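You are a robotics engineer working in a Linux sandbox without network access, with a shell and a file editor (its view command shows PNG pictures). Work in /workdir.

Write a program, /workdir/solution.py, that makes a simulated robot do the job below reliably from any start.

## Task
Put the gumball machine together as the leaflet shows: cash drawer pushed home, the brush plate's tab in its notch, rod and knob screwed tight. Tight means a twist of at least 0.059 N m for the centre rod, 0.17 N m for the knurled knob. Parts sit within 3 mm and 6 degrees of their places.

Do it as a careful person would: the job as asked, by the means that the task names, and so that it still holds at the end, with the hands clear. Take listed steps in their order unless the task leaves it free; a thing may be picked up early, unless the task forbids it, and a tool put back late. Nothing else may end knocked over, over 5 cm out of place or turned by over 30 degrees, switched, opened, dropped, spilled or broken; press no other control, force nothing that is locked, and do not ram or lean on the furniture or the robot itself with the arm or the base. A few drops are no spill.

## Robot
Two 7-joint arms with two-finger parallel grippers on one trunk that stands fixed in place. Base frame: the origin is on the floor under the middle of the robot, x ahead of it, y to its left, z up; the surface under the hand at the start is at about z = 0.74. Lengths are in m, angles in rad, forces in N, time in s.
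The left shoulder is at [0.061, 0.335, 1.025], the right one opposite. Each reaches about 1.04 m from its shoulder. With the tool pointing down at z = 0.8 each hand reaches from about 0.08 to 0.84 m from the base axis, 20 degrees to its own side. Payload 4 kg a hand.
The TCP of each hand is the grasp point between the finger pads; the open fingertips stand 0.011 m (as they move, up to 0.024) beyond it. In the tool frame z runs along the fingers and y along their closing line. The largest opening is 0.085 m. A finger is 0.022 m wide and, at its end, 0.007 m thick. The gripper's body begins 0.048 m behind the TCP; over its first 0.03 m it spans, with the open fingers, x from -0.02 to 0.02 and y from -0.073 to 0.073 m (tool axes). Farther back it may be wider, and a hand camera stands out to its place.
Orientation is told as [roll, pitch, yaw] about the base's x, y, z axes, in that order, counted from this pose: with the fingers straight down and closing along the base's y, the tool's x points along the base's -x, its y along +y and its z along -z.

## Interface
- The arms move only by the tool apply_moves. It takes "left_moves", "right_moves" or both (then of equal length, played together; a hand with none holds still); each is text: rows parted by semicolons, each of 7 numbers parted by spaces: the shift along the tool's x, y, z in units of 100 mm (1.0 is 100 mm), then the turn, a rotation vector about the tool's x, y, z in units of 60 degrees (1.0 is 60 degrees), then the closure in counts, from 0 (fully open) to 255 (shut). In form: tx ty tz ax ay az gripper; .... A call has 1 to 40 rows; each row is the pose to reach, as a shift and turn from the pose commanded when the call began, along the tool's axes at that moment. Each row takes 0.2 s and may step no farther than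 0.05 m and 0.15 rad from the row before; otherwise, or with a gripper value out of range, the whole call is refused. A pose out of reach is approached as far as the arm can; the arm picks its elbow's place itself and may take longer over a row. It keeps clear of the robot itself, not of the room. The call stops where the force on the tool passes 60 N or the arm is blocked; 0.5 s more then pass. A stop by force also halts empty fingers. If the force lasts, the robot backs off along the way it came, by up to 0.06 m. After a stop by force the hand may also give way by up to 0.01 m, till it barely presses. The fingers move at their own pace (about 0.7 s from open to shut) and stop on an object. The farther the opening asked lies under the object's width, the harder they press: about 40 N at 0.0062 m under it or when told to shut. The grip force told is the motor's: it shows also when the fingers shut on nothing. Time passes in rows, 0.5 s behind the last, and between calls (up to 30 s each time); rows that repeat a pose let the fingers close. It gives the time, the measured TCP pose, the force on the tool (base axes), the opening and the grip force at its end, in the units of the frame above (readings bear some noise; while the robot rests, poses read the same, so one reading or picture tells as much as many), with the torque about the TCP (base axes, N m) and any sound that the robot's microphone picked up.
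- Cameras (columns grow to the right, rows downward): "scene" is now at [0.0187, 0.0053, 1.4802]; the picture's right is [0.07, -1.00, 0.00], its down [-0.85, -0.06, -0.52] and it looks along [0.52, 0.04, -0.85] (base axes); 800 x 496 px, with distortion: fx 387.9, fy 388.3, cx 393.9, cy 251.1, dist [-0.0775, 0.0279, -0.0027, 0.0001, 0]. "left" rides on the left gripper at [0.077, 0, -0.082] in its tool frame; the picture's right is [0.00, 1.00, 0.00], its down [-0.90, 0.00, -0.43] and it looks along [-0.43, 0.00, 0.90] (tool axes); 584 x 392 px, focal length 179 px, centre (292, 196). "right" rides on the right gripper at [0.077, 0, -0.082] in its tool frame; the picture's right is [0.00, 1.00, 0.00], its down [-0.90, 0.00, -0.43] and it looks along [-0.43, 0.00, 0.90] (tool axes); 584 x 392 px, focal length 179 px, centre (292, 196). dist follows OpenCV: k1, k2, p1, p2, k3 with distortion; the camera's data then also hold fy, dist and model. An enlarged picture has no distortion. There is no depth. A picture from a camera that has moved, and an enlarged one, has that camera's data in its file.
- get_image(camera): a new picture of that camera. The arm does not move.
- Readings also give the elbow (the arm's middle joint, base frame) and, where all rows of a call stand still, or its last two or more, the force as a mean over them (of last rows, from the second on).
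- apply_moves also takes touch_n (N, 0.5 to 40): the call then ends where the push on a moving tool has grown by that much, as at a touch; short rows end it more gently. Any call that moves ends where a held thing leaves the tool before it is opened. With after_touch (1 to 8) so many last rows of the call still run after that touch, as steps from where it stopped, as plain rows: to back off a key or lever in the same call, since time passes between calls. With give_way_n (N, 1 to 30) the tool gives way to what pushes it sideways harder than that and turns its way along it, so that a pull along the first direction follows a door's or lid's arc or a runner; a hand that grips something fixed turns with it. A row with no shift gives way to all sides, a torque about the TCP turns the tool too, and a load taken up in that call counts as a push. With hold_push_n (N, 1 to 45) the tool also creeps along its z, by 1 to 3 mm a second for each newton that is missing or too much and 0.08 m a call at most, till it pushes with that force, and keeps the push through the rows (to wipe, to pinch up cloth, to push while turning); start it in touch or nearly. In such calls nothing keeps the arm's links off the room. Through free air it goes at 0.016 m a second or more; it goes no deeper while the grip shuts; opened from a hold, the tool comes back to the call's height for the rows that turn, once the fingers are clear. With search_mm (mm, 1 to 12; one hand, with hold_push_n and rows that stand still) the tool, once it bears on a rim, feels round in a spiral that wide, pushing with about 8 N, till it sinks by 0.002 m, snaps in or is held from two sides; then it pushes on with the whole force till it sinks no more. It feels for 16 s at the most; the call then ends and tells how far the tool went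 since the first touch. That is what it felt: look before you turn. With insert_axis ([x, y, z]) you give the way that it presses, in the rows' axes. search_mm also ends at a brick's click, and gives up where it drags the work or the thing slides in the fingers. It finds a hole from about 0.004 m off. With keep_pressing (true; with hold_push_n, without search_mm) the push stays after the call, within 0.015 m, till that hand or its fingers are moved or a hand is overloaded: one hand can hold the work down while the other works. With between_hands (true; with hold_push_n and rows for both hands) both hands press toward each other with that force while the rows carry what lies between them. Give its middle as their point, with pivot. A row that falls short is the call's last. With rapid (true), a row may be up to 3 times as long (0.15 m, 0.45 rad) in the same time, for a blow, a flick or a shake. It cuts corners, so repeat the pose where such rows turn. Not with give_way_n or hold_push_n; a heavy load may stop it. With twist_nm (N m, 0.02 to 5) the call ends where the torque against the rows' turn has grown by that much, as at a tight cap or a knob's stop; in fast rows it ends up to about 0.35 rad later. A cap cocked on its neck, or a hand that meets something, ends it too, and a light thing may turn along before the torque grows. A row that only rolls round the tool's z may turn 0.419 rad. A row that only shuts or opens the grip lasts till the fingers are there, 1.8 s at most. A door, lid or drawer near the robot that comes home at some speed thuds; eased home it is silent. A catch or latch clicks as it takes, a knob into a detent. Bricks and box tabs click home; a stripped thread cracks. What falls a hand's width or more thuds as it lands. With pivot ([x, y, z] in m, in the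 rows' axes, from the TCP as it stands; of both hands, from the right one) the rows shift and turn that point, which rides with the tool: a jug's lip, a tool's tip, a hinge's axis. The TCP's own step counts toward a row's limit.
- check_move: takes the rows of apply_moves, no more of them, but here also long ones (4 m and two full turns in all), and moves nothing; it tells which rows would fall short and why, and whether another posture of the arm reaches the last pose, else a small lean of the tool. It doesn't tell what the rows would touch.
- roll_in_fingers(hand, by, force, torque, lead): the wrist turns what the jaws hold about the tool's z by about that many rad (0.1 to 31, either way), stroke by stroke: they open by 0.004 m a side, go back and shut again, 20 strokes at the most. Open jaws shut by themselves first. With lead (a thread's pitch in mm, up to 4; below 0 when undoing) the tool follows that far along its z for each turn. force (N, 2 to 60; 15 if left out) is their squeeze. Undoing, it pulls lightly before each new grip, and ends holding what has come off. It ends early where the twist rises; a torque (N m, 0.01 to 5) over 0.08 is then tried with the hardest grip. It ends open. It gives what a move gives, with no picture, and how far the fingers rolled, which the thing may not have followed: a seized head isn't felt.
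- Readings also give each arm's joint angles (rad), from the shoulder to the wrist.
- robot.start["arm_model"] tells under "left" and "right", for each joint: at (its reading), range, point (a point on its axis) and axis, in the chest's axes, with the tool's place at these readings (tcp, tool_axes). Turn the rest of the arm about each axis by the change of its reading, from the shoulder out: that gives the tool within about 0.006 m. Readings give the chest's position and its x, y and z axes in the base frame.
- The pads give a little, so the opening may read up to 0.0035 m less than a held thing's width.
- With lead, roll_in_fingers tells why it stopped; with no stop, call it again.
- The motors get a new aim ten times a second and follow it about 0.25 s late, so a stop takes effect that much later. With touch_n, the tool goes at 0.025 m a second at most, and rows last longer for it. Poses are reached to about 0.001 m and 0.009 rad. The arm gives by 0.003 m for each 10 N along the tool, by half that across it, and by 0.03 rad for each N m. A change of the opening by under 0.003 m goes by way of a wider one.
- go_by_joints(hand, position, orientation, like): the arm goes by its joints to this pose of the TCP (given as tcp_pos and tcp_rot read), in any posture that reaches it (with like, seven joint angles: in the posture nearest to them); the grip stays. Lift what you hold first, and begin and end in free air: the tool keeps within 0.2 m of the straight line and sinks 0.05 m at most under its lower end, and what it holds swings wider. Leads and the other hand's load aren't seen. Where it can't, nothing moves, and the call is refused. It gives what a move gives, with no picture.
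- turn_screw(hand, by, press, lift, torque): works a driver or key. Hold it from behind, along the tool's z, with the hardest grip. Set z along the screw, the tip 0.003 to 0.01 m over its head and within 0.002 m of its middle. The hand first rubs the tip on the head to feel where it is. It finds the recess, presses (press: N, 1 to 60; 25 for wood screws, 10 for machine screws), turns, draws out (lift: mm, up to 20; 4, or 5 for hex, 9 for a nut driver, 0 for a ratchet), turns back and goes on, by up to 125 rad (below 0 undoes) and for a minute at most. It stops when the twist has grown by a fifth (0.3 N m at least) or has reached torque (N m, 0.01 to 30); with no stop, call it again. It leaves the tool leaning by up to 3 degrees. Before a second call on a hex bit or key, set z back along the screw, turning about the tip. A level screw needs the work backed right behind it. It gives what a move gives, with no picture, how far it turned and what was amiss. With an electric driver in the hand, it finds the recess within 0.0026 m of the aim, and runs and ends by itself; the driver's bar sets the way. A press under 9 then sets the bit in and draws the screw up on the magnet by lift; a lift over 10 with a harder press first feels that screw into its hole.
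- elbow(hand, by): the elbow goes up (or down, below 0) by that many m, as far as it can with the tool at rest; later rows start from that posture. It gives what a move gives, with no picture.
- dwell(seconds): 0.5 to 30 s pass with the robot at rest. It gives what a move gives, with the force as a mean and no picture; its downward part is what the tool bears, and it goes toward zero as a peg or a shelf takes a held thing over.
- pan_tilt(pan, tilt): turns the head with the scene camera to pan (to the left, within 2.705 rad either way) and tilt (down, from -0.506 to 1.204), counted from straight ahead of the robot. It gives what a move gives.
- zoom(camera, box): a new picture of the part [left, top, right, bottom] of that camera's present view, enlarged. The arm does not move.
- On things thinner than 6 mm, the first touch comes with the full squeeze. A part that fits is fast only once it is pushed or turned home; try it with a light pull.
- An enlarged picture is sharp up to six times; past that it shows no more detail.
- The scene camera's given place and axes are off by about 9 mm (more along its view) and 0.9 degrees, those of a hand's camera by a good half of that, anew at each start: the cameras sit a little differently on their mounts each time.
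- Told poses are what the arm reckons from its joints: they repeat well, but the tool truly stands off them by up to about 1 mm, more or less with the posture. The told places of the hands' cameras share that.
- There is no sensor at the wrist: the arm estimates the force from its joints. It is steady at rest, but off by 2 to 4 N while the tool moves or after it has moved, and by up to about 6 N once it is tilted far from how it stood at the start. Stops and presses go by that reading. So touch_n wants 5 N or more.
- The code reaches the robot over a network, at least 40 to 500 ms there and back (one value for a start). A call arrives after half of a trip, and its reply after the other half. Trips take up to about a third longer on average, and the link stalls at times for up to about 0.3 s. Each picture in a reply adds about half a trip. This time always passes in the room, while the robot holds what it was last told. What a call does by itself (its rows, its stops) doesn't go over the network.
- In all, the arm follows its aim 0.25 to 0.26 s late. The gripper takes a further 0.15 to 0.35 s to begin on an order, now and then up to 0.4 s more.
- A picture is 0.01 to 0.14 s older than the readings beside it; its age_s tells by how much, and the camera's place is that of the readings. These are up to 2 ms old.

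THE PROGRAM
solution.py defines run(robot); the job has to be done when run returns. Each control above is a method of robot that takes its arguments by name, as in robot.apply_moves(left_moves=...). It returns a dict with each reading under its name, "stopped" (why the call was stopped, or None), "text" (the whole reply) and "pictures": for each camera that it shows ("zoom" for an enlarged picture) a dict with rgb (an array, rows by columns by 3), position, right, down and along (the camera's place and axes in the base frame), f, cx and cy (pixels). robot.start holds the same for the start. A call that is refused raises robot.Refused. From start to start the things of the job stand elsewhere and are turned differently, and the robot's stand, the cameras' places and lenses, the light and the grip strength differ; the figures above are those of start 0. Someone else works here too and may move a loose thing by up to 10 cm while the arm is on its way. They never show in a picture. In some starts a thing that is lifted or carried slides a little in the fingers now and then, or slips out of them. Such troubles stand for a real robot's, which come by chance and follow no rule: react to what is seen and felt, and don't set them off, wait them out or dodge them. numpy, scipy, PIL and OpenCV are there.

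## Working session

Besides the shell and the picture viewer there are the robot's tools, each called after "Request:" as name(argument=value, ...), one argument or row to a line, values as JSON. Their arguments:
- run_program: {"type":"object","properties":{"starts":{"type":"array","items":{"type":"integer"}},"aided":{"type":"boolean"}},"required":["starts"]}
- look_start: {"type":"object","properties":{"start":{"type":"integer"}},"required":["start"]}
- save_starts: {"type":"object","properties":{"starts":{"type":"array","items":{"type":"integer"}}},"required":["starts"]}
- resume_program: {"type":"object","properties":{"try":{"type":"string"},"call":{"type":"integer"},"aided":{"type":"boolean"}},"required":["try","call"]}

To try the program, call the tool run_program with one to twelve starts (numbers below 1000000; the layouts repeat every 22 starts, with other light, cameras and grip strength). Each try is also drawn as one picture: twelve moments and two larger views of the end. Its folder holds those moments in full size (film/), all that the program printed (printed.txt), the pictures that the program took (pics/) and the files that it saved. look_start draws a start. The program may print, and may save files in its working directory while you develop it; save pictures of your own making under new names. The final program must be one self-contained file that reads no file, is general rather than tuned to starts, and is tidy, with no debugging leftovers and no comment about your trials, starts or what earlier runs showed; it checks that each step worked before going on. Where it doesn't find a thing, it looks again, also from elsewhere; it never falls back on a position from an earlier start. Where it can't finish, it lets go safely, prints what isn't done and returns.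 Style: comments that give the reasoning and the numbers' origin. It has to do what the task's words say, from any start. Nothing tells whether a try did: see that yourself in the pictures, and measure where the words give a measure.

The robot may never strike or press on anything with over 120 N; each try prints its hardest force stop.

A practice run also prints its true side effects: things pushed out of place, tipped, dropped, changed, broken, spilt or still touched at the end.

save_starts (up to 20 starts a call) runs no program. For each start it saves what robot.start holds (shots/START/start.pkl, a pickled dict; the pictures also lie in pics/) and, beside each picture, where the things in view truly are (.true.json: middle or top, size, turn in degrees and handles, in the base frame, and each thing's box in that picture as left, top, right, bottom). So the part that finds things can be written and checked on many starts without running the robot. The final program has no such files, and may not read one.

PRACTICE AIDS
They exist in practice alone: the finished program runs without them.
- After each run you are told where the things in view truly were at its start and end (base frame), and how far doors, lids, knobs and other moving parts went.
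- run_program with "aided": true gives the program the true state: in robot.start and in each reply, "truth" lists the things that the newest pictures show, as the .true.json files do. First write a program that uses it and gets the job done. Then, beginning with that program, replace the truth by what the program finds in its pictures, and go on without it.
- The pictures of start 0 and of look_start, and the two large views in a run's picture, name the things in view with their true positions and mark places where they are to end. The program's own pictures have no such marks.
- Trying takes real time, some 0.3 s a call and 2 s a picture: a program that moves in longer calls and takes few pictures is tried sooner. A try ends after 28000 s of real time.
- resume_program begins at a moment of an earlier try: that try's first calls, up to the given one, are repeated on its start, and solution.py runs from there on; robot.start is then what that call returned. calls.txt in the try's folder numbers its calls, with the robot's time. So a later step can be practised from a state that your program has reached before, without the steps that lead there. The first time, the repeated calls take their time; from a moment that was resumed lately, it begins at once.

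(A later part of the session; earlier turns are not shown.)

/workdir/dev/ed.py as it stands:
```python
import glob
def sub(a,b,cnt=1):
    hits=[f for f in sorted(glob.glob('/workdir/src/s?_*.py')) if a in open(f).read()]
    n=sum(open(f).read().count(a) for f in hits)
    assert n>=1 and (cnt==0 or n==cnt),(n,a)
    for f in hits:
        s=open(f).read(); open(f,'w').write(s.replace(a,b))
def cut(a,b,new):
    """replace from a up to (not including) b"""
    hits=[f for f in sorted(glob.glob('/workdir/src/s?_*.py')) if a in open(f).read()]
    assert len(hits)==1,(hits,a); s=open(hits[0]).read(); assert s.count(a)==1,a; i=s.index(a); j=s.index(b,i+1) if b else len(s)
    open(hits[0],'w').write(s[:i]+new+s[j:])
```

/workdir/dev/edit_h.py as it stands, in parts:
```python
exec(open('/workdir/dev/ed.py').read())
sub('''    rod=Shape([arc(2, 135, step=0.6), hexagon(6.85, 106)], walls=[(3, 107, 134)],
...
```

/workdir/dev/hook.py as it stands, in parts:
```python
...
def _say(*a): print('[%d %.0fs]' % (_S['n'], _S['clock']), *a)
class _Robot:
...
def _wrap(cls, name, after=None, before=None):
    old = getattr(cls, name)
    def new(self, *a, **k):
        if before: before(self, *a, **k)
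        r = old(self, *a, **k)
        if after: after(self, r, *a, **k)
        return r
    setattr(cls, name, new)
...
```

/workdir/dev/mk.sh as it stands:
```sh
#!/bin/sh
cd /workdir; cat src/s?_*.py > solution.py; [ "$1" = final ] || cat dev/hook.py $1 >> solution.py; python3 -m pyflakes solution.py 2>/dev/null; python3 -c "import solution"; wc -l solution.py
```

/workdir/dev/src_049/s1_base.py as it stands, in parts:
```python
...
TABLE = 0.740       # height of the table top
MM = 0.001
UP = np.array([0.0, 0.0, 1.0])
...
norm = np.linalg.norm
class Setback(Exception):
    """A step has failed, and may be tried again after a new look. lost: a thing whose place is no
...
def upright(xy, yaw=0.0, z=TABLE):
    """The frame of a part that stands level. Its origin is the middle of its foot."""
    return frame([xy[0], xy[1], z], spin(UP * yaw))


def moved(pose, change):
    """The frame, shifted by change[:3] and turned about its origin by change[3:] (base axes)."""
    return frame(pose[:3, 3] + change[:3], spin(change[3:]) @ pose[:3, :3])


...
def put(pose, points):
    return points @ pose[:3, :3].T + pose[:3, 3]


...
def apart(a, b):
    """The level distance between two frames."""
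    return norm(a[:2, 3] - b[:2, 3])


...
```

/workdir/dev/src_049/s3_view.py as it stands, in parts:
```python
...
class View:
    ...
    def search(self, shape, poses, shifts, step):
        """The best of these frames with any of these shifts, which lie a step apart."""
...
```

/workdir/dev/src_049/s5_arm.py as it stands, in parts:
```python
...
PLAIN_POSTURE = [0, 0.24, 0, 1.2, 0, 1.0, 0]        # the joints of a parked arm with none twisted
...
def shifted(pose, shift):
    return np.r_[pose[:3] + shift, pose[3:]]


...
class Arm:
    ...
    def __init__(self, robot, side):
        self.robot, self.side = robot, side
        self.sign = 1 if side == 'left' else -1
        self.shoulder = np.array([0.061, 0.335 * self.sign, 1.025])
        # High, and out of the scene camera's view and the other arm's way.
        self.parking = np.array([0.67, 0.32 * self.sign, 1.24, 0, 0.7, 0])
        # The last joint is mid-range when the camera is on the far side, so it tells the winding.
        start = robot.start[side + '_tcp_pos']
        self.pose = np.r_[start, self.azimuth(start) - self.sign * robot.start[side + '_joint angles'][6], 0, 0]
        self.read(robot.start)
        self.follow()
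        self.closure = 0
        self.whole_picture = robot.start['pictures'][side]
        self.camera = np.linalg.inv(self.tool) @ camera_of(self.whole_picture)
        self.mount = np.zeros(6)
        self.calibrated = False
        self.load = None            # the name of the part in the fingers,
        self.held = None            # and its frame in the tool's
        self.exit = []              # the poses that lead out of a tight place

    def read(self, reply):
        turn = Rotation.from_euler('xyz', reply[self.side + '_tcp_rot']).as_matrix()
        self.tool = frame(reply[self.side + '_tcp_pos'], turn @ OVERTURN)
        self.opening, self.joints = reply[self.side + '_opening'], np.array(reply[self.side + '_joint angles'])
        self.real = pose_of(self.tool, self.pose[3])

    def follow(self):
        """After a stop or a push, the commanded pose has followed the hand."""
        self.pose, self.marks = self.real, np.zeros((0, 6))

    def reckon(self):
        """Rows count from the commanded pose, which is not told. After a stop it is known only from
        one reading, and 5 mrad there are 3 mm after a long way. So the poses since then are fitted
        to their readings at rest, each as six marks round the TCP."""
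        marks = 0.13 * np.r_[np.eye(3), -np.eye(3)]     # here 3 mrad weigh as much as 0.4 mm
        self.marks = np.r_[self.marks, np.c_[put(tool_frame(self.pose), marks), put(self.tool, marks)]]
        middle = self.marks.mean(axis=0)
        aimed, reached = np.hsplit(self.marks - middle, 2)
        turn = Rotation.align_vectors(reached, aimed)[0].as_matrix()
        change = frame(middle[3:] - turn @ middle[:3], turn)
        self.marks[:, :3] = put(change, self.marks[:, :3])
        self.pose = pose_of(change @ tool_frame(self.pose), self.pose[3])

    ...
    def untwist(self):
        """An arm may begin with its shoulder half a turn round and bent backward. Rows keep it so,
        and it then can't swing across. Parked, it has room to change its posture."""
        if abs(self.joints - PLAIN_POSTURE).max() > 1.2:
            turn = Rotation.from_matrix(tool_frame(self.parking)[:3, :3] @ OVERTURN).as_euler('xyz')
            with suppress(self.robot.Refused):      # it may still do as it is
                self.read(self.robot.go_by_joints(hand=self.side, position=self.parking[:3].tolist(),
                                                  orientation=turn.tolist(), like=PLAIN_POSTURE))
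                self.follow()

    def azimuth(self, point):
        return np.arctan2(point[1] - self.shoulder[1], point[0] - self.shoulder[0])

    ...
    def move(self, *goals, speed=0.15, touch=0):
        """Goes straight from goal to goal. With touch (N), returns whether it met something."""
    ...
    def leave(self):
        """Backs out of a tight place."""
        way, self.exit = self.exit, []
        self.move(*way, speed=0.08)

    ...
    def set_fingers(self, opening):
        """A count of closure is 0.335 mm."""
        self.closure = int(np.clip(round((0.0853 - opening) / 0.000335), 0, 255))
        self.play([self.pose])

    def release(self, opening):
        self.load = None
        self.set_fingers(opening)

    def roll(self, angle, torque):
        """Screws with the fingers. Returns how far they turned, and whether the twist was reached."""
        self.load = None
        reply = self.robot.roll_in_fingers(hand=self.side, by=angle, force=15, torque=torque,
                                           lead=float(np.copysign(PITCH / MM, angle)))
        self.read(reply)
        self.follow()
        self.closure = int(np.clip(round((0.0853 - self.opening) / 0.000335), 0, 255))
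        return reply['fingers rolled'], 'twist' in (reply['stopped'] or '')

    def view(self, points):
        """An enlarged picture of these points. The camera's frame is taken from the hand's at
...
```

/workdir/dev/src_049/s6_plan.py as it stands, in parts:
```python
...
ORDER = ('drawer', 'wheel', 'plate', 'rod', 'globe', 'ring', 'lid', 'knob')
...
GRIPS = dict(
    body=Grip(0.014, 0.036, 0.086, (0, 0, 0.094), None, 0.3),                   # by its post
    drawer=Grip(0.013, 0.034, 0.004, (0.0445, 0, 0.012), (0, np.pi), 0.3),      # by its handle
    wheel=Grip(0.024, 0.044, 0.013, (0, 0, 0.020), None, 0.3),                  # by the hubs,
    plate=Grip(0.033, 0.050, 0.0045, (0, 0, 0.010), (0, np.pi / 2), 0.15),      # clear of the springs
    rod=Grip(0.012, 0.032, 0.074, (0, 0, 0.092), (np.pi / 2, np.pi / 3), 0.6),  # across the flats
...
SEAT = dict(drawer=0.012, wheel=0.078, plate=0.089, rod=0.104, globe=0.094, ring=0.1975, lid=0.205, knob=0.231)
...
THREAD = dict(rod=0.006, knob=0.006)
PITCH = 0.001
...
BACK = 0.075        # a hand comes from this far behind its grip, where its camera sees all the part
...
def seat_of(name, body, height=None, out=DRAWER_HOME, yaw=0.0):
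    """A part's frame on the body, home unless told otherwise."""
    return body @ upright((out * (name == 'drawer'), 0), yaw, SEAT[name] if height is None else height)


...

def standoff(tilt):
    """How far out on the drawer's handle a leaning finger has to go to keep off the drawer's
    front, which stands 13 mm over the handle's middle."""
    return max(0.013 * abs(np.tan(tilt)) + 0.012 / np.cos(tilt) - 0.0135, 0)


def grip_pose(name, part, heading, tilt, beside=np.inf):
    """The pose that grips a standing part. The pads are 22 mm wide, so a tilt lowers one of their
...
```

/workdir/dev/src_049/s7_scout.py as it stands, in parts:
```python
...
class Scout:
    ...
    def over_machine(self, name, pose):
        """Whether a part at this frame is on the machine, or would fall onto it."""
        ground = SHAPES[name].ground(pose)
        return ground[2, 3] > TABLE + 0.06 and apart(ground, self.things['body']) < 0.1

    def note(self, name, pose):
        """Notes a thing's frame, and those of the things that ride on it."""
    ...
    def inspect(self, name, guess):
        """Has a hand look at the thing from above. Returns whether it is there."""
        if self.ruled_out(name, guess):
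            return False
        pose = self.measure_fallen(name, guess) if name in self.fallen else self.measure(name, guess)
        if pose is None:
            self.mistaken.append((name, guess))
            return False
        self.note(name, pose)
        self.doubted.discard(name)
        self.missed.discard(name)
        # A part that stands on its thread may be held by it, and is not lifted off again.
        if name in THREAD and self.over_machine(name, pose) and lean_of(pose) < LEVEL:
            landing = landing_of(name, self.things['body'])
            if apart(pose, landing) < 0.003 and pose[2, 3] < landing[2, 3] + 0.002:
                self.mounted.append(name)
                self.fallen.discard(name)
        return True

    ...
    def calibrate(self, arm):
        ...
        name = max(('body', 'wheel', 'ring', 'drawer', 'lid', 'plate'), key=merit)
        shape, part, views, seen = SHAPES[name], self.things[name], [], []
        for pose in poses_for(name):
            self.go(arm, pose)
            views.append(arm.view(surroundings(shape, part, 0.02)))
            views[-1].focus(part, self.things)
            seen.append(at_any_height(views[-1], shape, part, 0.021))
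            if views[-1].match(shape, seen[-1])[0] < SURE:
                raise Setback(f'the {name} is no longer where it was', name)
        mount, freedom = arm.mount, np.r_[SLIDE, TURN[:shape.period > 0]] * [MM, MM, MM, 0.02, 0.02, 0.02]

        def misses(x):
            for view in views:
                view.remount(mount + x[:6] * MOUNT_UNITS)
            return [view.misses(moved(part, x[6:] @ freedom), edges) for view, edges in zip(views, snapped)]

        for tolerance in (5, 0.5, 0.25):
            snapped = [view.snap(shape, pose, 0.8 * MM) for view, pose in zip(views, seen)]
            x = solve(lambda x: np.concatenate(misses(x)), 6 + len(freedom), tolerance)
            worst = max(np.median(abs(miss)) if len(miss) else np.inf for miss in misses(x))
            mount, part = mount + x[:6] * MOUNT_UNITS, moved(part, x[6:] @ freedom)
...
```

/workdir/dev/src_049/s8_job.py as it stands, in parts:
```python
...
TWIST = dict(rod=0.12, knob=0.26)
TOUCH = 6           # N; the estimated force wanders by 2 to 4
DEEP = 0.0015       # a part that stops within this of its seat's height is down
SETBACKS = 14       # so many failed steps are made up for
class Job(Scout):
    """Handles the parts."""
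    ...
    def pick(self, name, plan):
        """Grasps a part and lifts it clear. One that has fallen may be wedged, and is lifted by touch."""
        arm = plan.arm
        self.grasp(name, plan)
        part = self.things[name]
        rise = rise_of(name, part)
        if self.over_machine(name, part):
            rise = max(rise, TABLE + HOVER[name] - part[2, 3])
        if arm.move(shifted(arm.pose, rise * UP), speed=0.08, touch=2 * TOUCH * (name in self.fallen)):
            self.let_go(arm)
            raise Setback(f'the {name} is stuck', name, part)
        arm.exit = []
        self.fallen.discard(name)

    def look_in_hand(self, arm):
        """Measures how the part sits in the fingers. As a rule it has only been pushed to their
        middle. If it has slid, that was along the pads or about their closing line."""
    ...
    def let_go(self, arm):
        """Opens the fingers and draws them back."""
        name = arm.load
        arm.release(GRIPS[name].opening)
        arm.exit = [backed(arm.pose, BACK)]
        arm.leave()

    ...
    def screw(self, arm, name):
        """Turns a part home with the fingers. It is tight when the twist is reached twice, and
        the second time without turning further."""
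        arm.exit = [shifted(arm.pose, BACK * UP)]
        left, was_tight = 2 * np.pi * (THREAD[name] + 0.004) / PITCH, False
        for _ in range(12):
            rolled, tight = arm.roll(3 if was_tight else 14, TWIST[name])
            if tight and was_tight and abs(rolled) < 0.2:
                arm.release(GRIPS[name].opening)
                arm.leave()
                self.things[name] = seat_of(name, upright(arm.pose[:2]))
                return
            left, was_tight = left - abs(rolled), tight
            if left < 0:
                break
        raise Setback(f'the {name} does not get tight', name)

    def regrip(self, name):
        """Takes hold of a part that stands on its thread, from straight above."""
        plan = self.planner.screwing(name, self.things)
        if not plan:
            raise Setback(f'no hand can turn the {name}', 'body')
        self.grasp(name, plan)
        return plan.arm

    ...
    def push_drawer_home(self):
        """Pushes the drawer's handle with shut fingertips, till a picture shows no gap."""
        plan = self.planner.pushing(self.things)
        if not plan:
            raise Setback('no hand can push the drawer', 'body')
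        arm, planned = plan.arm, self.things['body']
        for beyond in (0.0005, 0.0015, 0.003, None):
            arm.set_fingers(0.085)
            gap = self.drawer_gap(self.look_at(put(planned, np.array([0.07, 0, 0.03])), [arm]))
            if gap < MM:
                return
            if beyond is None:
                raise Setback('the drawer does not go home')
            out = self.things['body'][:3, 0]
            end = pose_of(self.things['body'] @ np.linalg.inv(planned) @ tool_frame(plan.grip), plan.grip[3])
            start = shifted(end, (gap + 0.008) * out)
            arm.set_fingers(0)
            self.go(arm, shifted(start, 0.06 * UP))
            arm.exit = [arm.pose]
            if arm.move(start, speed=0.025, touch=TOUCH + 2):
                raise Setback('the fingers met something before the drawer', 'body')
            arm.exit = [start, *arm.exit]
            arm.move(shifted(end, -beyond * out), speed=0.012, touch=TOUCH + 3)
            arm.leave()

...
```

```bash
cd /workdir; cat src/s4*; cat dev/lv.py; grep -n "sight\|GRASP\|gap\|Trying\|! " runs/051_start15/printed.txt | cut -c1-200 | head -40; grep -n "sight\|GRASP\|gap\|Trying\|! " runs/051_start14/printed.txt | cut -c1-200 | head -40
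```

```text
# ---------------------------------------------------------------- finding things

CELL = 0.004
CELLS = np.stack(np.meshgrid(np.arange(0.1, 1.3, CELL), np.arange(-0.9, 0.9, CELL), [TABLE],
                             indexing='ij'), axis=-1)[:, :, 0]


def lookup(chart, points):
    """The values that a chart over CELLS has under these points."""
    index = np.rint((points[..., :2] - CELLS[0, 0, :2]) / CELL).astype(int)
    index = np.clip(index, 0, np.array(chart.shape) - 1)
    return chart[index[..., 0], index[..., 1]]


def disc(radius):
    size = 2 * round(radius / CELL) + 1
    return cv2.getStructuringElement(cv2.MORPH_ELLIPSE, (size, size))


def largest(mask):
    """The largest connected piece of a mask."""
    labels = cv2.connectedComponents(mask.astype(np.uint8))[1]
    return labels == 1 + np.bincount(labels[labels > 0] - 1, minlength=1).argmax()


def depth_in(mask):
    """How far each cell lies inside the mask; below 0 outside."""
    inner, outer = (cv2.distanceTransform(m.astype(np.uint8), cv2.DIST_L2, 5) for m in (mask, ~mask))
    return (inner - outer) * CELL


class Table:
    """Charts of the table, from a picture of the scene camera.

    top:  how far a cell lies inside the free table top.
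    room: how far it is from anything tall. Whatever ends the view of the green top (leaflet,
          cartons, wall) counts as tall, and so does all that is behind it.
    backdrop: the top with its notches closed, for a part not yet found may have cut those.
    """

    def __init__(self, view, parts):
        pixels = view.pixels(CELLS)
        green = view.sample(view.colours['other'] < 0.5, pixels).astype(np.uint8)
        green = largest(cv2.morphologyEx(green, cv2.MORPH_OPEN, disc(0.008)))
        if not green.any():
            raise GiveUp('the table is not in sight')
        hull = cv2.fillConvexPoly(np.zeros(green.shape, np.uint8),
                                  cv2.convexHull(cv2.findNonZero(green.astype(np.uint8))), 1) > 0
        offset = (CELLS - view.eye)[..., :2]
        distance = norm(offset, axis=2)
        ray = np.rint((np.arctan2(offset[..., 1], offset[..., 0]) + np.pi) / 0.012).astype(int)
        far = np.full(ray.max() + 1, distance[green].min() + 0.1)
        np.maximum.at(far, ray[green], distance[green])
        # Where a part ends the view, the table goes on as far as on both sides of it.
        cut = view.sample(view.cover(parts, 6) > 0, pixels) & (abs(distance - far[ray]) < 0.01)
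        clear = np.setdiff1d(np.arange(len(far)), ray[cut])
        for i in np.unique(ray[cut]):
            after = np.searchsorted(clear, i)
            far[i] = max(far[i], far[clear[max(after - 1, 0):after + 1]].min())
        low = distance <= far[ray]
        for name, pose in parts.items():
            low |= norm((CELLS - pose[:3, 3])[..., :2], axis=2) < SHAPES[name].radius
        self.top, self.room = depth_in(hull & low), depth_in(low)
        self.backdrop = cv2.morphologyEx((self.top > 0.006).astype(np.uint8), cv2.MORPH_CLOSE, disc(0.1))


def steps(span, step):
    return np.arange(-round(span / step), round(span / step) + 1) * step


def settle_on(view, shape, pose, span, turn=0.1):
    """The frame of a part that is known to within span and turn. Its height and lean stay."""
    period, radius = shape.period, shape.radius
    if lying(pose):
        period, radius = 2 * np.pi, max(radius, shape.height / 2)
    fine, guess = min(1.5 * MM, radius / 8), pose
    for step in sorted({max(min(span / 6, radius / 4), fine), fine}, reverse=True):
        poses = [turned(pose, put(pose, shape.middle), t * UP) for t in steps(min(period / 2, turn), step / radius)]
        shifts = np.array(list(product(steps(span, step), steps(span, step), [0])))
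        pose = view.search(shape, poses, shifts, step)
        span, turn = 1.4 * step, 1.4 * step / radius
    # Between its steps, the search can miss a sharp match for one that is a whole edge off.
    return view.best(shape, (view.fit(shape, start, np.r_[SLIDE, TURN[:period > 0]]) for start in (pose, guess)))


def at_any_height(view, shape, pose, span):
    """The same for a camera whose mount is not yet measured, and whose height may be 20 mm off."""
    ray = view.eye - put(pose, shape.middle)
    poses = (settle_on(view, shape, moved(pose, np.r_[z * ray / ray[2], 0, 0, 0]), span) for z in steps(0.02, 0.004))
    return view.fit(shape, view.best(shape, poses), np.r_[SLIDE, LIFT, TURN[:shape.period > 0]])


def loosened(view, shape, pose):
    """The frame with any height and lean, if the picture speaks for that: the part may rest on
    something, or be caught on its way down."""
    middle = put(pose, shape.middle)
    leans = [np.zeros(3), *(lean * unit(way) for lean in steps(0.4, 0.1)[5:] for way in np.arange(12) * np.pi / 6)]
    ray = (view.eye - middle) / (view.eye - middle)[2]
    shifts = np.array([[x, y, 0] + z * ray for x, y, z in
                       product(steps(0.003, 0.0015), steps(0.003, 0.0015), steps(0.008, 0.004) + 0.004)])
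    starts = (pose, view.search(shape, [turned(pose, middle, lean) for lean in leans], shifts, 0.0015))
    # A round part's turn about its own axis doesn't show, and is left alone.
    freedom = np.r_[SLIDE, LIFT, np.c_[np.zeros((3, 3)), pose[:3, :3].T][:3 if shape.period else 2]]
    free = view.best(shape, (view.fit(shape, start, freedom) for start in starts))
    differs = free[:3, 2] @ pose[:3, 2] < np.cos(LEVEL) or put(free, shape.middle)[2] - middle[2] > 0.002
    sunk = shape.ground(free)[2, 3] < TABLE - 0.002
    better = view.evidence(shape, free) > 1.1 * max(view.evidence(shape, pose), 0) + 2
    return free if differs and better and not sunk else pose


def locate(view, shape, guess, span, refine=settle_on):
    """The frame of a part whose turn is unknown."""
    pose = settle_on(view, shape, guess, span, np.inf)
    poses = [pose]
    if shape.flip:
        poses.append(pose @ upright((2 * shape.flip * MM, 0), np.pi, 0))
    if lying(pose):     # a coarse search can't tell its ends from each other, or from its sides
        poses = [turned(pose, put(pose, shape.middle), quarters * np.pi / 2 * UP) for quarters in range(4)]
        poses = [view.search(shape, [pose], steps(shape.height / 4, MM)[:, None] * pose[:3, 2] * [1, 1, 0], MM)
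                 for pose in poses]
    if len(poses) > 1 or refine is not settle_on:
        poses = [refine(view, shape, pose, 0.005) for pose in poses]
    return view.best(shape, poses)


def turned_to_fit(view, shape, pose):
    """The frame with its turn searched anew: a small thing like the plate's tab only counts once
    the place is exact."""
    turns = steps(shape.period / 2, 1.5 * MM / shape.radius)
    pose = view.search(shape, [pose @ upright((0, 0), turn, 0) for turn in turns], np.zeros((1, 3)), 1.5 * MM)
    return view.fit(shape, pose, np.r_[SLIDE, TURN])


def front_of(view, body):
    """The body's frame with its four sides told apart, or None if the view doesn't tell. Seen from
    above, the chrome coin handle stands out before the table, which shows on both its flanks."""
    chrome = view.colours['other'] * (1 - view.colours['red'])
    sides, signs = [body @ upright((0, 0), i * np.pi / 2, 0) for i in range(4)], np.full(4, np.nan)
    for i, side in enumerate(sides):
        handle, flanks = (view.project(shape, side)[1] for shape in (HANDLE, FLANKS))
        if view.sample(1 - view.blind, handle).sum() > 10:
            signs[i] = view.sample(chrome, handle).mean() - view.sample(chrome, flanks).sum() / max(len(flanks), 5)
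    likely, possible = np.flatnonzero(signs > 0.55), np.flatnonzero(~(signs < 0.2))
    return next((sides[found[0]] for found in (likely, possible) if len(found) == 1), None)


def candidates(view, name, table, rest):
    """Frames where the picture may show this part resting so, with their matches. Patches of the
    part's colour and size are proposed, and the edges decide."""
    shape = SHAPES[name]
    radius, height = np.array(shape.patch) * MM
    height = put(rest, height * UP)[2]
    raised = CELLS + height * UP
    behind = view.eye + (raised - view.eye) * (view.eye[2] - TABLE) / (view.eye[2] - TABLE - height)
    colour = view.sample(view.colours[shape.colour] * (1 - view.hidden), view.pixels(raised))
    colour = (colour * lookup(table.backdrop, behind)).astype(np.float32)
    inner, outer = (cv2.filter2D(colour, -1, disc(r) / disc(r).sum()) for r in (radius, 1.6 * radius))
    score = cv2.GaussianBlur(inner - 0.6 * outer, (0, 0), 1)
    peaks = np.argwhere((score == cv2.dilate(score, disc(0.7 * radius)))
                        & (score > max(0.3 * score.max(), 0.05)))
    found = []
    for i, j in sorted(peaks, key=lambda at: -score[at[0], at[1]])[:3 if shape.period else 7]:
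        span = 0.036 if name == 'rod' else max(0.5 * shape.radius, 0.01)
        pose = locate(view, shape, upright(CELLS[i, j]) @ rest, span)
        found.append((view.match(shape, pose)[0], pose))
    return found
import pickle,sys,time,glob,json
for f in sorted(glob.glob('/workdir/src/s?_*.py')): exec(open(f).read())
exec(open('/workdir/dev/vt.py').read().split("np.set_printoptions")[1].join(["np.set_printoptions",""]))
def load(run):
    d='/workdir/runs/'+run; L=pickle.load(open(d+'/log.pkl','rb'))
    for e,f in zip(L,sorted(glob.glob(d+'/pics/*_zoom.png'),key=lambda f:int(f.split('/')[-1].split('_')[0]))[-len(L):]): e['file']=f
    return {e['n']:e for e in L}
def view_of(e,mount=None):
    pic=dict(e['pic']); pic['rgb']=cv2.imread(e['file'])[:,:,::-1].copy()
    if 'told' in e:
        v=View(pic,e['told'],e['mount'] if mount is None else mount); v.hidden=v.blind=v.outline(e['tool'],finger_solids(e['opening']))
    else: v=View(pic,camera_of(pic),np.zeros(6) if mount is None else mount)
    return v,pic
def truths(e): return {t['name'].split()[-1]:t for t in e['truth'] or []}
if __name__=='__main__' and sys.argv[0].endswith('lv.py'):
    L=load(sys.argv[1]); ims=[]
    for n in map(int,sys.argv[3:]):
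        e=L[n]; v,pic=view_of(e)
        im=drawv(v,pic,[((MOUNTED if m else SHAPES)[nm],T) for nm,m,T in e.get('fits',[])]); cv2.putText(im,'%d %s'%(n,e.get('why','')),(5,15),0,.5,(255,255,255)); ims.append(im)
    mosaic(ims,int(sys.argv[2]),size=(584,392))
16:[76 179s] GRASP ring right h 0.72 t 0.00 cost 0.27
24:[93 215s] GRASP body left h -1.29 t 0.00 cost 0.10
30:[114 253s] GRASP body right h 0.04 t 0.00 cost 0.04
36:[133 286s] GRASP drawer right h 2.77 t 0.15 cost 1.92
43:[152 334s] GRASP drawer left h -0.20 t 0.00 cost 0.52
49:[165 361s]   sight body m 0.56/0.18 lean 0.0 err [-0.8  3.7  0. ] y-0.2 tt0
15:[79 211s] GRASP drawer left h -0.03 t 0.00 cost 0.38
22:[92 243s] GRASP drawer left h -0.12 t 0.00 cost 0.91
28:[105 267s]   sight body m 0.57/0.26 lean 0.0 err [-0.2 -1.1  0. ] y0.1 tt0
32:[116 293s]   drawer_gap body m 0.58/1.00 lean 0.0 err [ 0.4 -0.5  0. ] y0.4 tt0
33:[116 293s]   drawer_gap drawer m 0.71/1.00 lean 0.0 err [-1.  -0.8  0. ] y-0.6 tt0
34:[116 293s]   gap 27.8
36:[125 314s]   drawer_gap body m 0.61/1.00 lean 0.0 err [ 0.4 -0.4  0. ] y0.6 tt0
37:[125 314s]   drawer_gap drawer m 0.68/1.00 lean 0.0 err [-1.  -1.1  0. ] y0.6 tt0
38:[125 314s]   gap 1.2
39:[134 332s]   drawer_gap body m 0.63/1.00 lean 0.0 err [ 0.3 -0.4  0. ] y0.4 tt0
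40:[134 332s]   drawer_gap drawer m 0.67/1.00 lean 0.0 err [-1.2 -1.   0. ] y0.4 tt0
41:[134 332s]   gap 1.2
42:[143 351s]   drawer_gap body m 0.65/1.00 lean 0.0 err [ 0.1 -0.7  0. ] y0.6 tt0
43:[143 351s]   drawer_gap drawer m 0.63/1.00 lean 0.0 err [-1.2 -1.2  0. ] y0.6 tt0
44:[143 351s]   gap 1.0
```

```bash
cd /workdir; cat > dev/edit_i.py <<'F'
exec(open('/workdir/dev/ed.py').read())
cut("        arm.exit = [shifted(arm.pose, BACK * UP)]\n        left, was_tight", "    def regrip(", '''        home = seat_of(name, upright(arm.pose[:2]))
        arm.exit = [shifted(arm.pose, BACK * UP)]
        left, was_tight = 2 * np.pi * (THREAD[name] + 0.004) / PITCH, False
        for _ in range(12):
            rolled, tight = arm.roll(3 if was_tight else 14, TWIST[name])
            if tight and was_tight and abs(rolled) < 0.2:
                arm.release(GRIPS[name].opening)
                arm.leave()
                self.things[name] = home
                return
            left, was_tight = left - abs(rolled), tight
            # The hand lags behind the sinking part and may lose it, so it goes on from the home height.
            if arm.opening < GRIPS[name].width:
                arm.set_fingers(GRIPS[name].opening)
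            if left < 0 or arm.move(grip_pose(name, home, arm.pose[3], 0), speed=0.02, touch=2 * TOUCH):
                break
        raise Setback(f'the {name} does not get tight', name)

''')
sub('''def standoff(tilt):''','''def on_thread(view, name, pose, axis):
    """The frame of a part that stands on its thread. A picture hardly tells how far it is screwed in,
    so it is slid along the line of sight to where that passes the machine's axis."""
    sight = put(pose, GRIPS[name].point[2] * UP) - view.eye
    frames = (moved(pose, np.r_[sight * (TABLE + height - pose[2, 3]) / sight[2], 0, 0, 0])
              for height in SEAT[name] + np.linspace(0, THREAD[name], 7))
    return min(frames, key=lambda place: apart(place, axis))


def standoff(tilt):''')
sub('''            raise Setback(f'the {name} is no longer where it was', name)
        self.note(name, part)
''','''            raise Setback(f'the {name} is no longer where it was', name)
        if name in self.mounted:
            part = on_thread(view, name, part, self.things['body'])
        self.note(name, part)
''')
sub('''            self.let_go(arm)
            raise Setback(f'the {name} is stuck', name, part)
''','''            self.let_go(arm)
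            if name in THREAD and self.over_machine(name, part):
                self.mounted.append(name)
                self.fallen.discard(name)
                raise Setback(f'the {name} is held by its thread')
            raise Setback(f'the {name} is stuck', name, part)
''')
sub("if apart(pose, landing) < 0.003 and pose[2, 3] < landing[2, 3] + 0.002:","if apart(pose, landing) < THREAD[name] and pose[2, 3] < landing[2, 3] + 0.002:")
sub("            if gap < MM:\n","            if gap < 0.0016:        # a drawer that is home shows 0 to 1.2 mm\n")
F
python3 dev/edit_i.py; sh dev/mk.sh final; grep -n "gap" runs/*/printed.txt | grep "  gap " | awk '{print $1,$NF}' | sed 's/:[^ ]* / /' | awk '{a[$1]=a[$1]" "$2} END{for(k in a) print k,a[k]}' | sort | tail -70
```

```text
2217 solution.py
runs/019_start9/printed.txt  27.3 0.1
runs/020_start7/printed.txt  27.4 0.6
runs/021_start22/printed.txt  26.9 0.4
runs/021_start23/printed.txt  26.1 0.6
runs/021_start29/printed.txt  26.6 0.3
runs/021_start32/printed.txt  25.6 0.5
runs/025_start24/printed.txt  25.4 0.8
runs/025_start25/printed.txt  27.0 0.5
runs/025_start26/printed.txt  25.6 0.9
runs/025_start27/printed.txt  27.5 0.6
runs/030_start28/printed.txt  26.6 0.2
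runs/030_start30/printed.txt  28.3 0.7
runs/030_start31/printed.txt  28.3 0.6
runs/030_start33/printed.txt  26.7 0.6
runs/031_start28/printed.txt  26.3 0.3
runs/031_start30/printed.txt  27.2 0.6
runs/031_start31/printed.txt  23.3 0.6
runs/031_start33/printed.txt  26.1 0.4
runs/038_start28/printed.txt  27.0 0.2
runs/038_start30/printed.txt  27.0 0.3
runs/038_start31/printed.txt  23.2 0.5
runs/038_start33/printed.txt  26.7 0.8
runs/039_start44/printed.txt  26.5 0.4
runs/039_start45/printed.txt  24.3 0.5
runs/039_start46/printed.txt  24.5 0.8
runs/039_start47/printed.txt  28.4 1.0
runs/039_start48/printed.txt  26.3 0.7
runs/039_start49/printed.txt  27.0 0.2
runs/039_start50/printed.txt  26.5 2.2 0.5
runs/039_start53/printed.txt  26.7 -0.0
runs/039_start54/printed.txt  27.4 0.1
runs/039_start55/printed.txt  27.0 0.2
runs/048_start46/printed.txt  26.0 0.7
runs/048_start49/printed.txt  26.6 0.7
runs/048_start51/printed.txt  28.2 0.4
runs/048_start52/printed.txt  26.9 0.3
runs/051_start14/printed.txt  27.8 1.2 1.2 1.0
```

```bash
cd /workdir; python3 - <<'F'
exec(open('/workdir/dev/ed.py').read())
sub("            if gap < 0.0016:        # a drawer that is home shows 0 to 1.2 mm\n","            if gap < DEEP:\n")
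sub("DEEP = 0.0015       # a part that stops within this of its seat's height is down","DEEP = 0.0015       # a part that stops within this of its seat is home: half of the 3 mm allowed")
F
cat > dev/x11.py <<'F'
@_dev
def run(robot):
    r = _Robot(robot)
    r.start = dict(robot.start); r.start['pictures'] = {c: robot.get_image(camera=c)['pictures'][c] for c in ('left', 'right')}
    job = Job(r)
    arm = min(job.arms, key=lambda a: a.real[2]); arm.closure = 255 if arm.opening < .026 else int(round((0.0853 - arm.opening) / 0.000335))
    _say(arm.side, arm.real * 1000, 'z %.1f op %.1f' % ((arm.real[2] - TABLE) * 1000, arm.opening * 1000))
    job.screw(arm, 'knob')
    _say('tight')
    arm.move(shifted(arm.pose, .05 * UP))
_wrap(Arm, 'roll', lambda a, r, *x: _say('     at', a.real * 1000, 'op %.1f' % (a.opening * 1000), _S['rep']['stopped'], 'T', _S['rep'][a.side + '_torque']))
F
sh dev/mk.sh dev/x11.py
```

```text
2350 solution.py
```

Request:
resume_program(
  try="049_start19",
  call=343,
)

```text
start 19: the program ran to its end; ended at 1116 s after 12 calls; force stops 0; side effects: none; picture: runs/052_start19/film.png
truly, at the start (base frame, m): gumball machine body middle [0.528, 0.145, 0.797], turned -3.0 degrees; cash drawer middle [0.572, -0.104, 0.752], turned -58.0 degrees; dispensing wheel middle [0.671, 0.145, 0.753], turned -59.0 degrees; brush plate middle [0.562, 0.307, 0.747], turned -68.0 degrees; machine globe middle [0.73, 0.377, 0.796], turned -113.0 degrees; top ring middle [0.821, 0.093, 0.746], turned 125.0 degrees; machine lid middle [0.714, -0.315, 0.753], turned -37.0 degrees; centre rod middle [0.697, -0.05, 0.819], turned -99.0 degrees; knurled knob middle [0.749, -0.143, 0.749], turned 41.0 degrees; peg block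 middle [0.697, -0.05, 0.753], turned -99.0 degrees
truly, at the end (base frame, m): gumball machine body middle [0.528, 0.145, 0.797], turned -3.0 degrees; cash drawer middle [0.553, 0.15, 0.764], turned -3.0 degrees; dispensing wheel middle [0.529, 0.151, 0.831], turned -78.0 degrees; brush plate middle [0.528, 0.148, 0.836], turned -4.0 degrees; machine globe middle [0.528, 0.151, 0.89], turned -138.0 degrees; top ring middle [0.528, 0.151, 0.944], turned 69.0 degrees; machine lid middle [0.528, 0.152, 0.958], turned 7.0 degrees; centre rod middle [0.529, 0.151, 0.912], turned -111.0 degrees; knurled knob middle [0.529, 0.151, 0.98], turned -10.0 degrees; peg block middle [0.697, -0.05, 0.753], turned -99.0 degrees; gumball refill carton middle [0.93, -0.315, 0.89], turned -91.0 degrees
[0 0s] left [  527.1   151.   1005.2 -1816.6    -3.      7. ] z 265.2 op 37.7
[1 1010s]   rolled (13.998, False) z 265.7
[1 1010s]      at [  526.9   151.1  1005.7 -3249.7   -12.     11. ] op 37.4 None T [-0.23, -0.15, -0.04]
[3 1068s]   ! roll_in_fingers it turns too hard, or the strokes slip, at about 0.20 N m []
[3 1068s]   rolled (9.425, False) z 260.4
[3 1068s]      at [  527.6   150.7  1000.4 -3724.6    -6.     -0. ] op 37.7 it turns too hard, or the strokes slip, at about 0.20 N m T [-0.33, -0.2, -0.08]
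[5 1094s]   rolled (0.646, True) z 259.8
[5 1094s]      at [  527.2   150.8   999.8 -6618.8    -5.      1. ] op 37.7 the twist at the wrist rose to the torque asked for T [-0.25, -0.16, -0.03]
[7 1107s]   rolled (0.035, True) z 258.9
[7 1107s]      at [  526.8   150.9   998.9 -6734.8    -4.      2. ] op 37.7 the twist at the wrist rose to the torque asked for T [0.01, -0.15, -0.01]
[10 1116s]   JOINTS left [1.0, 1.04, 1.96, 1.25, -1.14, 2.05, -3.06] elbow [0.271, 0.03, 1.2321]
Traceback (most recent call last):
  File "solution.py", line 2335, in run
    try: f(robot)
         ~^^^^^^^
  File "solution.py", line 2347, in run
    job.screw(arm, 'knob')
    ~~~~~~~~~^^^^^^^^^^^^^
  File "solution.py", line 2048, in screw
    arm.leave()
    ~~~~~~~~~^^
  File "solution.py", line 912, in leave
    self.move(*way, speed=0.08)
    ~~~~~~~~~^^^^^^^^^^^^^^^^^^
  File "solution.py", line 906, in move
    raise Setback(f'the {self.side} arm was stopped: {stopped}')
<run_path>.Setback: the left arm was stopped: it fell short

[10 1116s] END real 847s cpu 1s
```

```bash
cd /workdir; python3 - <<'F'
exec(open('/workdir/dev/ed.py').read())
cut("        # The last joint is mid-range when the camera is on the far side, so it tells the winding.\n","        self.closure = 0\n","        self.take_over(robot.start)\n")
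sub('''    def reckon(self):''','''    def take_over(self, reply):
        """Goes on from a pose that no rows have led to. The last joint is mid-range when the camera
        is on the far side, so it tells how the heading is wound."""
        place, last_joint = reply[self.side + '_tcp_pos'], reply[self.side + '_joint angles'][6]
        self.pose = np.r_[place, self.azimuth(place) - self.sign * last_joint, 0, 0]
        self.read(reply)
        self.follow()

    def reckon(self):''')
sub('''                self.read(self.robot.go_by_joints(hand=self.side, position=self.parking[:3].tolist(),
                                                  orientation=turn.tolist(), like=PLAIN_POSTURE))
                self.follow()
''','''                self.take_over(self.robot.go_by_joints(hand=self.side, position=self.parking[:3].tolist(),
                                                       orientation=turn.tolist(), like=PLAIN_POSTURE))
''')
sub('''                                           lead=float(np.copysign(PITCH / MM, angle)))
        self.read(reply)
        self.follow()
''','''                                           lead=float(np.copysign(PITCH / MM, angle)))
        self.take_over(reply)
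''')
F
sh dev/mk.sh dev/x11.py; sed -n '/class Arm/,/def reckon/p' src/s5_arm.py
cat > dev/v25.py <<'F'
exec(open('/workdir/dev/t10.py').read())
import re
np.set_printoptions(precision=1,suppress=True,linewidth=200)
# all sights of the body: shown share and error
rows=[]
for d in sorted(glob.glob('/workdir/runs/0[345]*/printed.txt')):
    last=None
    for l in open(d):
        m=re.search(r'GRASP (\w+) (\w+) h (\S+) t (\S+)',l)
        if m: last=m.groups()
        m=re.search(r'\[(\d+) .*sight (\w+) m (\S+)/(\S+) .*err \[(.*?)\]( y\S+)?',l)
        if m and last: rows.append((last[0],d.split('/')[-2],int(m[1]),last[1:],float(m[3]),float(m[4]),np.array(m[5].split(),float)[:2],m[6]))
for nm in ORDER:
    rr=[r for r in rows if r[0]==nm]
    e=np.array([norm(r[6]) for r in rr]); s=np.array([r[5] for r in rr])
    if len(rr): print(nm,len(rr),'shown',np.percentile(s*100,[0,10,50,100]),'err',np.percentile(e,[50,90,100]))
for r in rows:
    if r[0]=='drawer': print(r[1:])
F
python3 dev/v25.py
```

```text
2352 solution.py
class Arm:
    """One arm, its hand and the hand's camera."""

    def __init__(self, robot, side):
        self.robot, self.side = robot, side
        self.sign = 1 if side == 'left' else -1
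        self.shoulder = np.array([0.061, 0.335 * self.sign, 1.025])
        # High, and out of the scene camera's view and the other arm's way.
        self.parking = np.array([0.67, 0.32 * self.sign, 1.24, 0, 0.7, 0])
        self.take_over(robot.start)
        self.closure = 0
        self.whole_picture = robot.start['pictures'][side]
        self.camera = np.linalg.inv(self.tool) @ camera_of(self.whole_picture)
        self.mount = np.zeros(6)
        self.calibrated = False
        self.load = None            # the name of the part in the fingers,
        self.held = None            # and its frame in the tool's
        self.exit = []              # the poses that lead out of a tight place

    def read(self, reply):
        turn = Rotation.from_euler('xyz', reply[self.side + '_tcp_rot']).as_matrix()
        self.tool = frame(reply[self.side + '_tcp_pos'], turn @ OVERTURN)
        self.opening, self.joints = reply[self.side + '_opening'], np.array(reply[self.side + '_joint angles'])
        self.real = pose_of(self.tool, self.pose[3])

    def follow(self):
        """After a stop or a push, the commanded pose has followed the hand."""
        self.pose, self.marks = self.real, np.zeros((0, 6))

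    def take_over(self, reply):
        """Goes on from a pose that no rows have led to. The last joint is mid-range when the camera
        is on the far side, so it tells how the heading is wound."""
        place, last_joint = reply[self.side + '_tcp_pos'], reply[self.side + '_joint angles'][6]
        self.pose = np.r_[place, self.azimuth(place) - self.sign * last_joint, 0, 0]
        self.read(reply)
        self.follow()

    def reckon(self):
drawer 32 shown [10.  10.5 24.  46. ] err [1.2 3.8 5. ]
wheel 26 shown [70. 71. 74. 91.] err [0.5 1.  1.6]
plate 26 shown [72.  72.  74.5 77. ] err [0.6 0.9 1.2]
rod 20 shown [77.  92.  96.5 98. ] err [0.7 1.1 2.2]
globe 15 shown [100. 100. 100. 100.] err [0.6 1.1 1.6]
ring 15 shown [ 88.  93. 100. 100.] err [0.6 1.  1.1]
lid 15 shown [100. 100. 100. 100.] err [0.7 1.  1.8]
knob 16 shown [100. 100. 100. 100.] err [0.4 1.  1.2]
('030_start28', 109, ('right', '1.50', '0.00'), 0.66, 0.25, array([-1. ,  0.6]), ' y0.0')
('030_start30', 104, ('left', '-1.42', '0.00'), 0.6, 0.24, array([-1.5,  1.3]), ' y-0.4')
('030_start31', 92, ('right', '-0.82', '0.00'), 0.62, 0.15, array([-4. , -2.7]), ' y-0.5')
('030_start33', 116, ('right', '2.28', '0.00'), 0.52, 0.25, array([-0.2, -0.1]), ' y-0.5')
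('031_start28', 109, ('right', '1.50', '0.00'), 0.68, 0.25, array([-1.1,  0. ]), ' y-0.2')
('031_start30', 104, ('left', '-1.42', '0.00'), 0.7, 0.24, array([-0.6,  1.7]), ' y-0.2')
('031_start31', 92, ('right', '-0.82', '0.00'), 0.67, 0.1, array([ 4.9, -1.2]), ' y-0.9')
('031_start31', 102, ('right', '-0.82', '0.00'), 0.75, 0.1, array([0.6, 0.6]), ' y-0.9')
('031_start31', 112, ('right', '-0.82', '0.00'), 0.72, 0.1, array([0.6, 0.8]), ' y-1.0')
('031_start33', 119, ('right', '2.29', '0.00'), 0.5, 0.25, array([0.5, 0.1]), ' y-1.1')
('038_start28', 109, ('right', '1.50', '0.00'), 0.67, 0.24, array([-1. ,  0.9]), ' y-0.1')
('038_start30', 104, ('left', '-1.42', '0.00'), 0.67, 0.24, array([-1. ,  0.5]), ' y-0.3')
('038_start31', 92, ('right', '-0.82', '0.00'), 0.77, 0.1, array([1. , 0.7]), ' y-0.8')
('038_start33', 118, ('right', '2.28', '0.00'), 0.59, 0.25, array([-1. , -0.7]), ' y-0.2')
('039_start44', 126, ('right', '0.86', '0.00'), 0.66, 0.25, array([-1.2, -0.1]), ' y0.1')
('039_start44', 136, ('right', '0.86', '0.00'), 0.67, 0.24, array([-1.3, -0.1]), ' y0.2')
('039_start44', 146, ('right', '0.86', '0.00'), 0.64, 0.24, array([-1.1, -0.1]), ' y0.2')
('039_start45', 124, ('left', '0.14', '0.15'), 0.59, 0.46, array([ 0.7, -1.5]), ' y-1.1')
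('039_start46', 113, ('right', '-0.34', '0.00'), 0.45, 0.36, array([-0.7,  0.7]), ' y-1.2')
('039_start47', 109, ('left', '-0.78', '0.00'), 0.66, 0.17, array([-0.2, -2.8]), ' y0.1')
('039_start48', 119, ('left', '-3.16', '0.00'), 0.54, 0.22, array([-2.1, -4.3]), ' y2.5')
('039_start49', 207, ('right', '-0.87', '0.00'), 0.52, 0.25, array([ 0.4, -0.8]), ' y-0.1')
('039_start50', 127, ('right', '1.49', '0.00'), 0.54, 0.25, array([-3.2, -1.6]), ' y-0.8')
('039_start53', 94, ('right', '-0.82', '0.00'), 0.6, 0.25, array([-0.5, -0.9]), ' y-0.6')
('039_start54', 143, ('right', '1.15', '0.15'), 0.45, 0.27, array([-0.8,  3.2]), ' y-1.3')
('039_start55', 119, ('right', '2.29', '0.00'), 0.49, 0.34, array([ 0.5, -0.6]), ' y-0.5')
('048_start46', 116, ('left', '-0.34', '0.15'), 0.63, 0.24, array([-0.1,  0.2]), ' y0.4')
('048_start49', 111, ('right', '-0.87', '0.00'), 0.53, 0.25, array([ 2.1, -0.1]), ' y-1.3')
('048_start51', 152, ('right', '0.22', '0.00'), 0.65, 0.18, array([-0.7, -2.2]), ' y-0.4')
('048_start52', 108, ('left', '-1.42', '0.00'), 0.77, 0.24, array([-0.7, -0.8]), ' y-0.4')
('051_start14', 105, ('left', '-0.12', '0.00'), 0.57, 0.26, array([-0.2, -1.1]), ' y0.1')
('051_start15', 165, ('left', '-0.20', '0.00'), 0.56, 0.18, array([-0.8,  3.7]), ' y-0.2')
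```

```bash
cd /workdir; python3 dev/lv.py 051_start15 2 163 165 && cp pics/m1.png pics/m2.png; python3 dev/lv.py 039_start48 2 117 119
```

```text
(no output)
```

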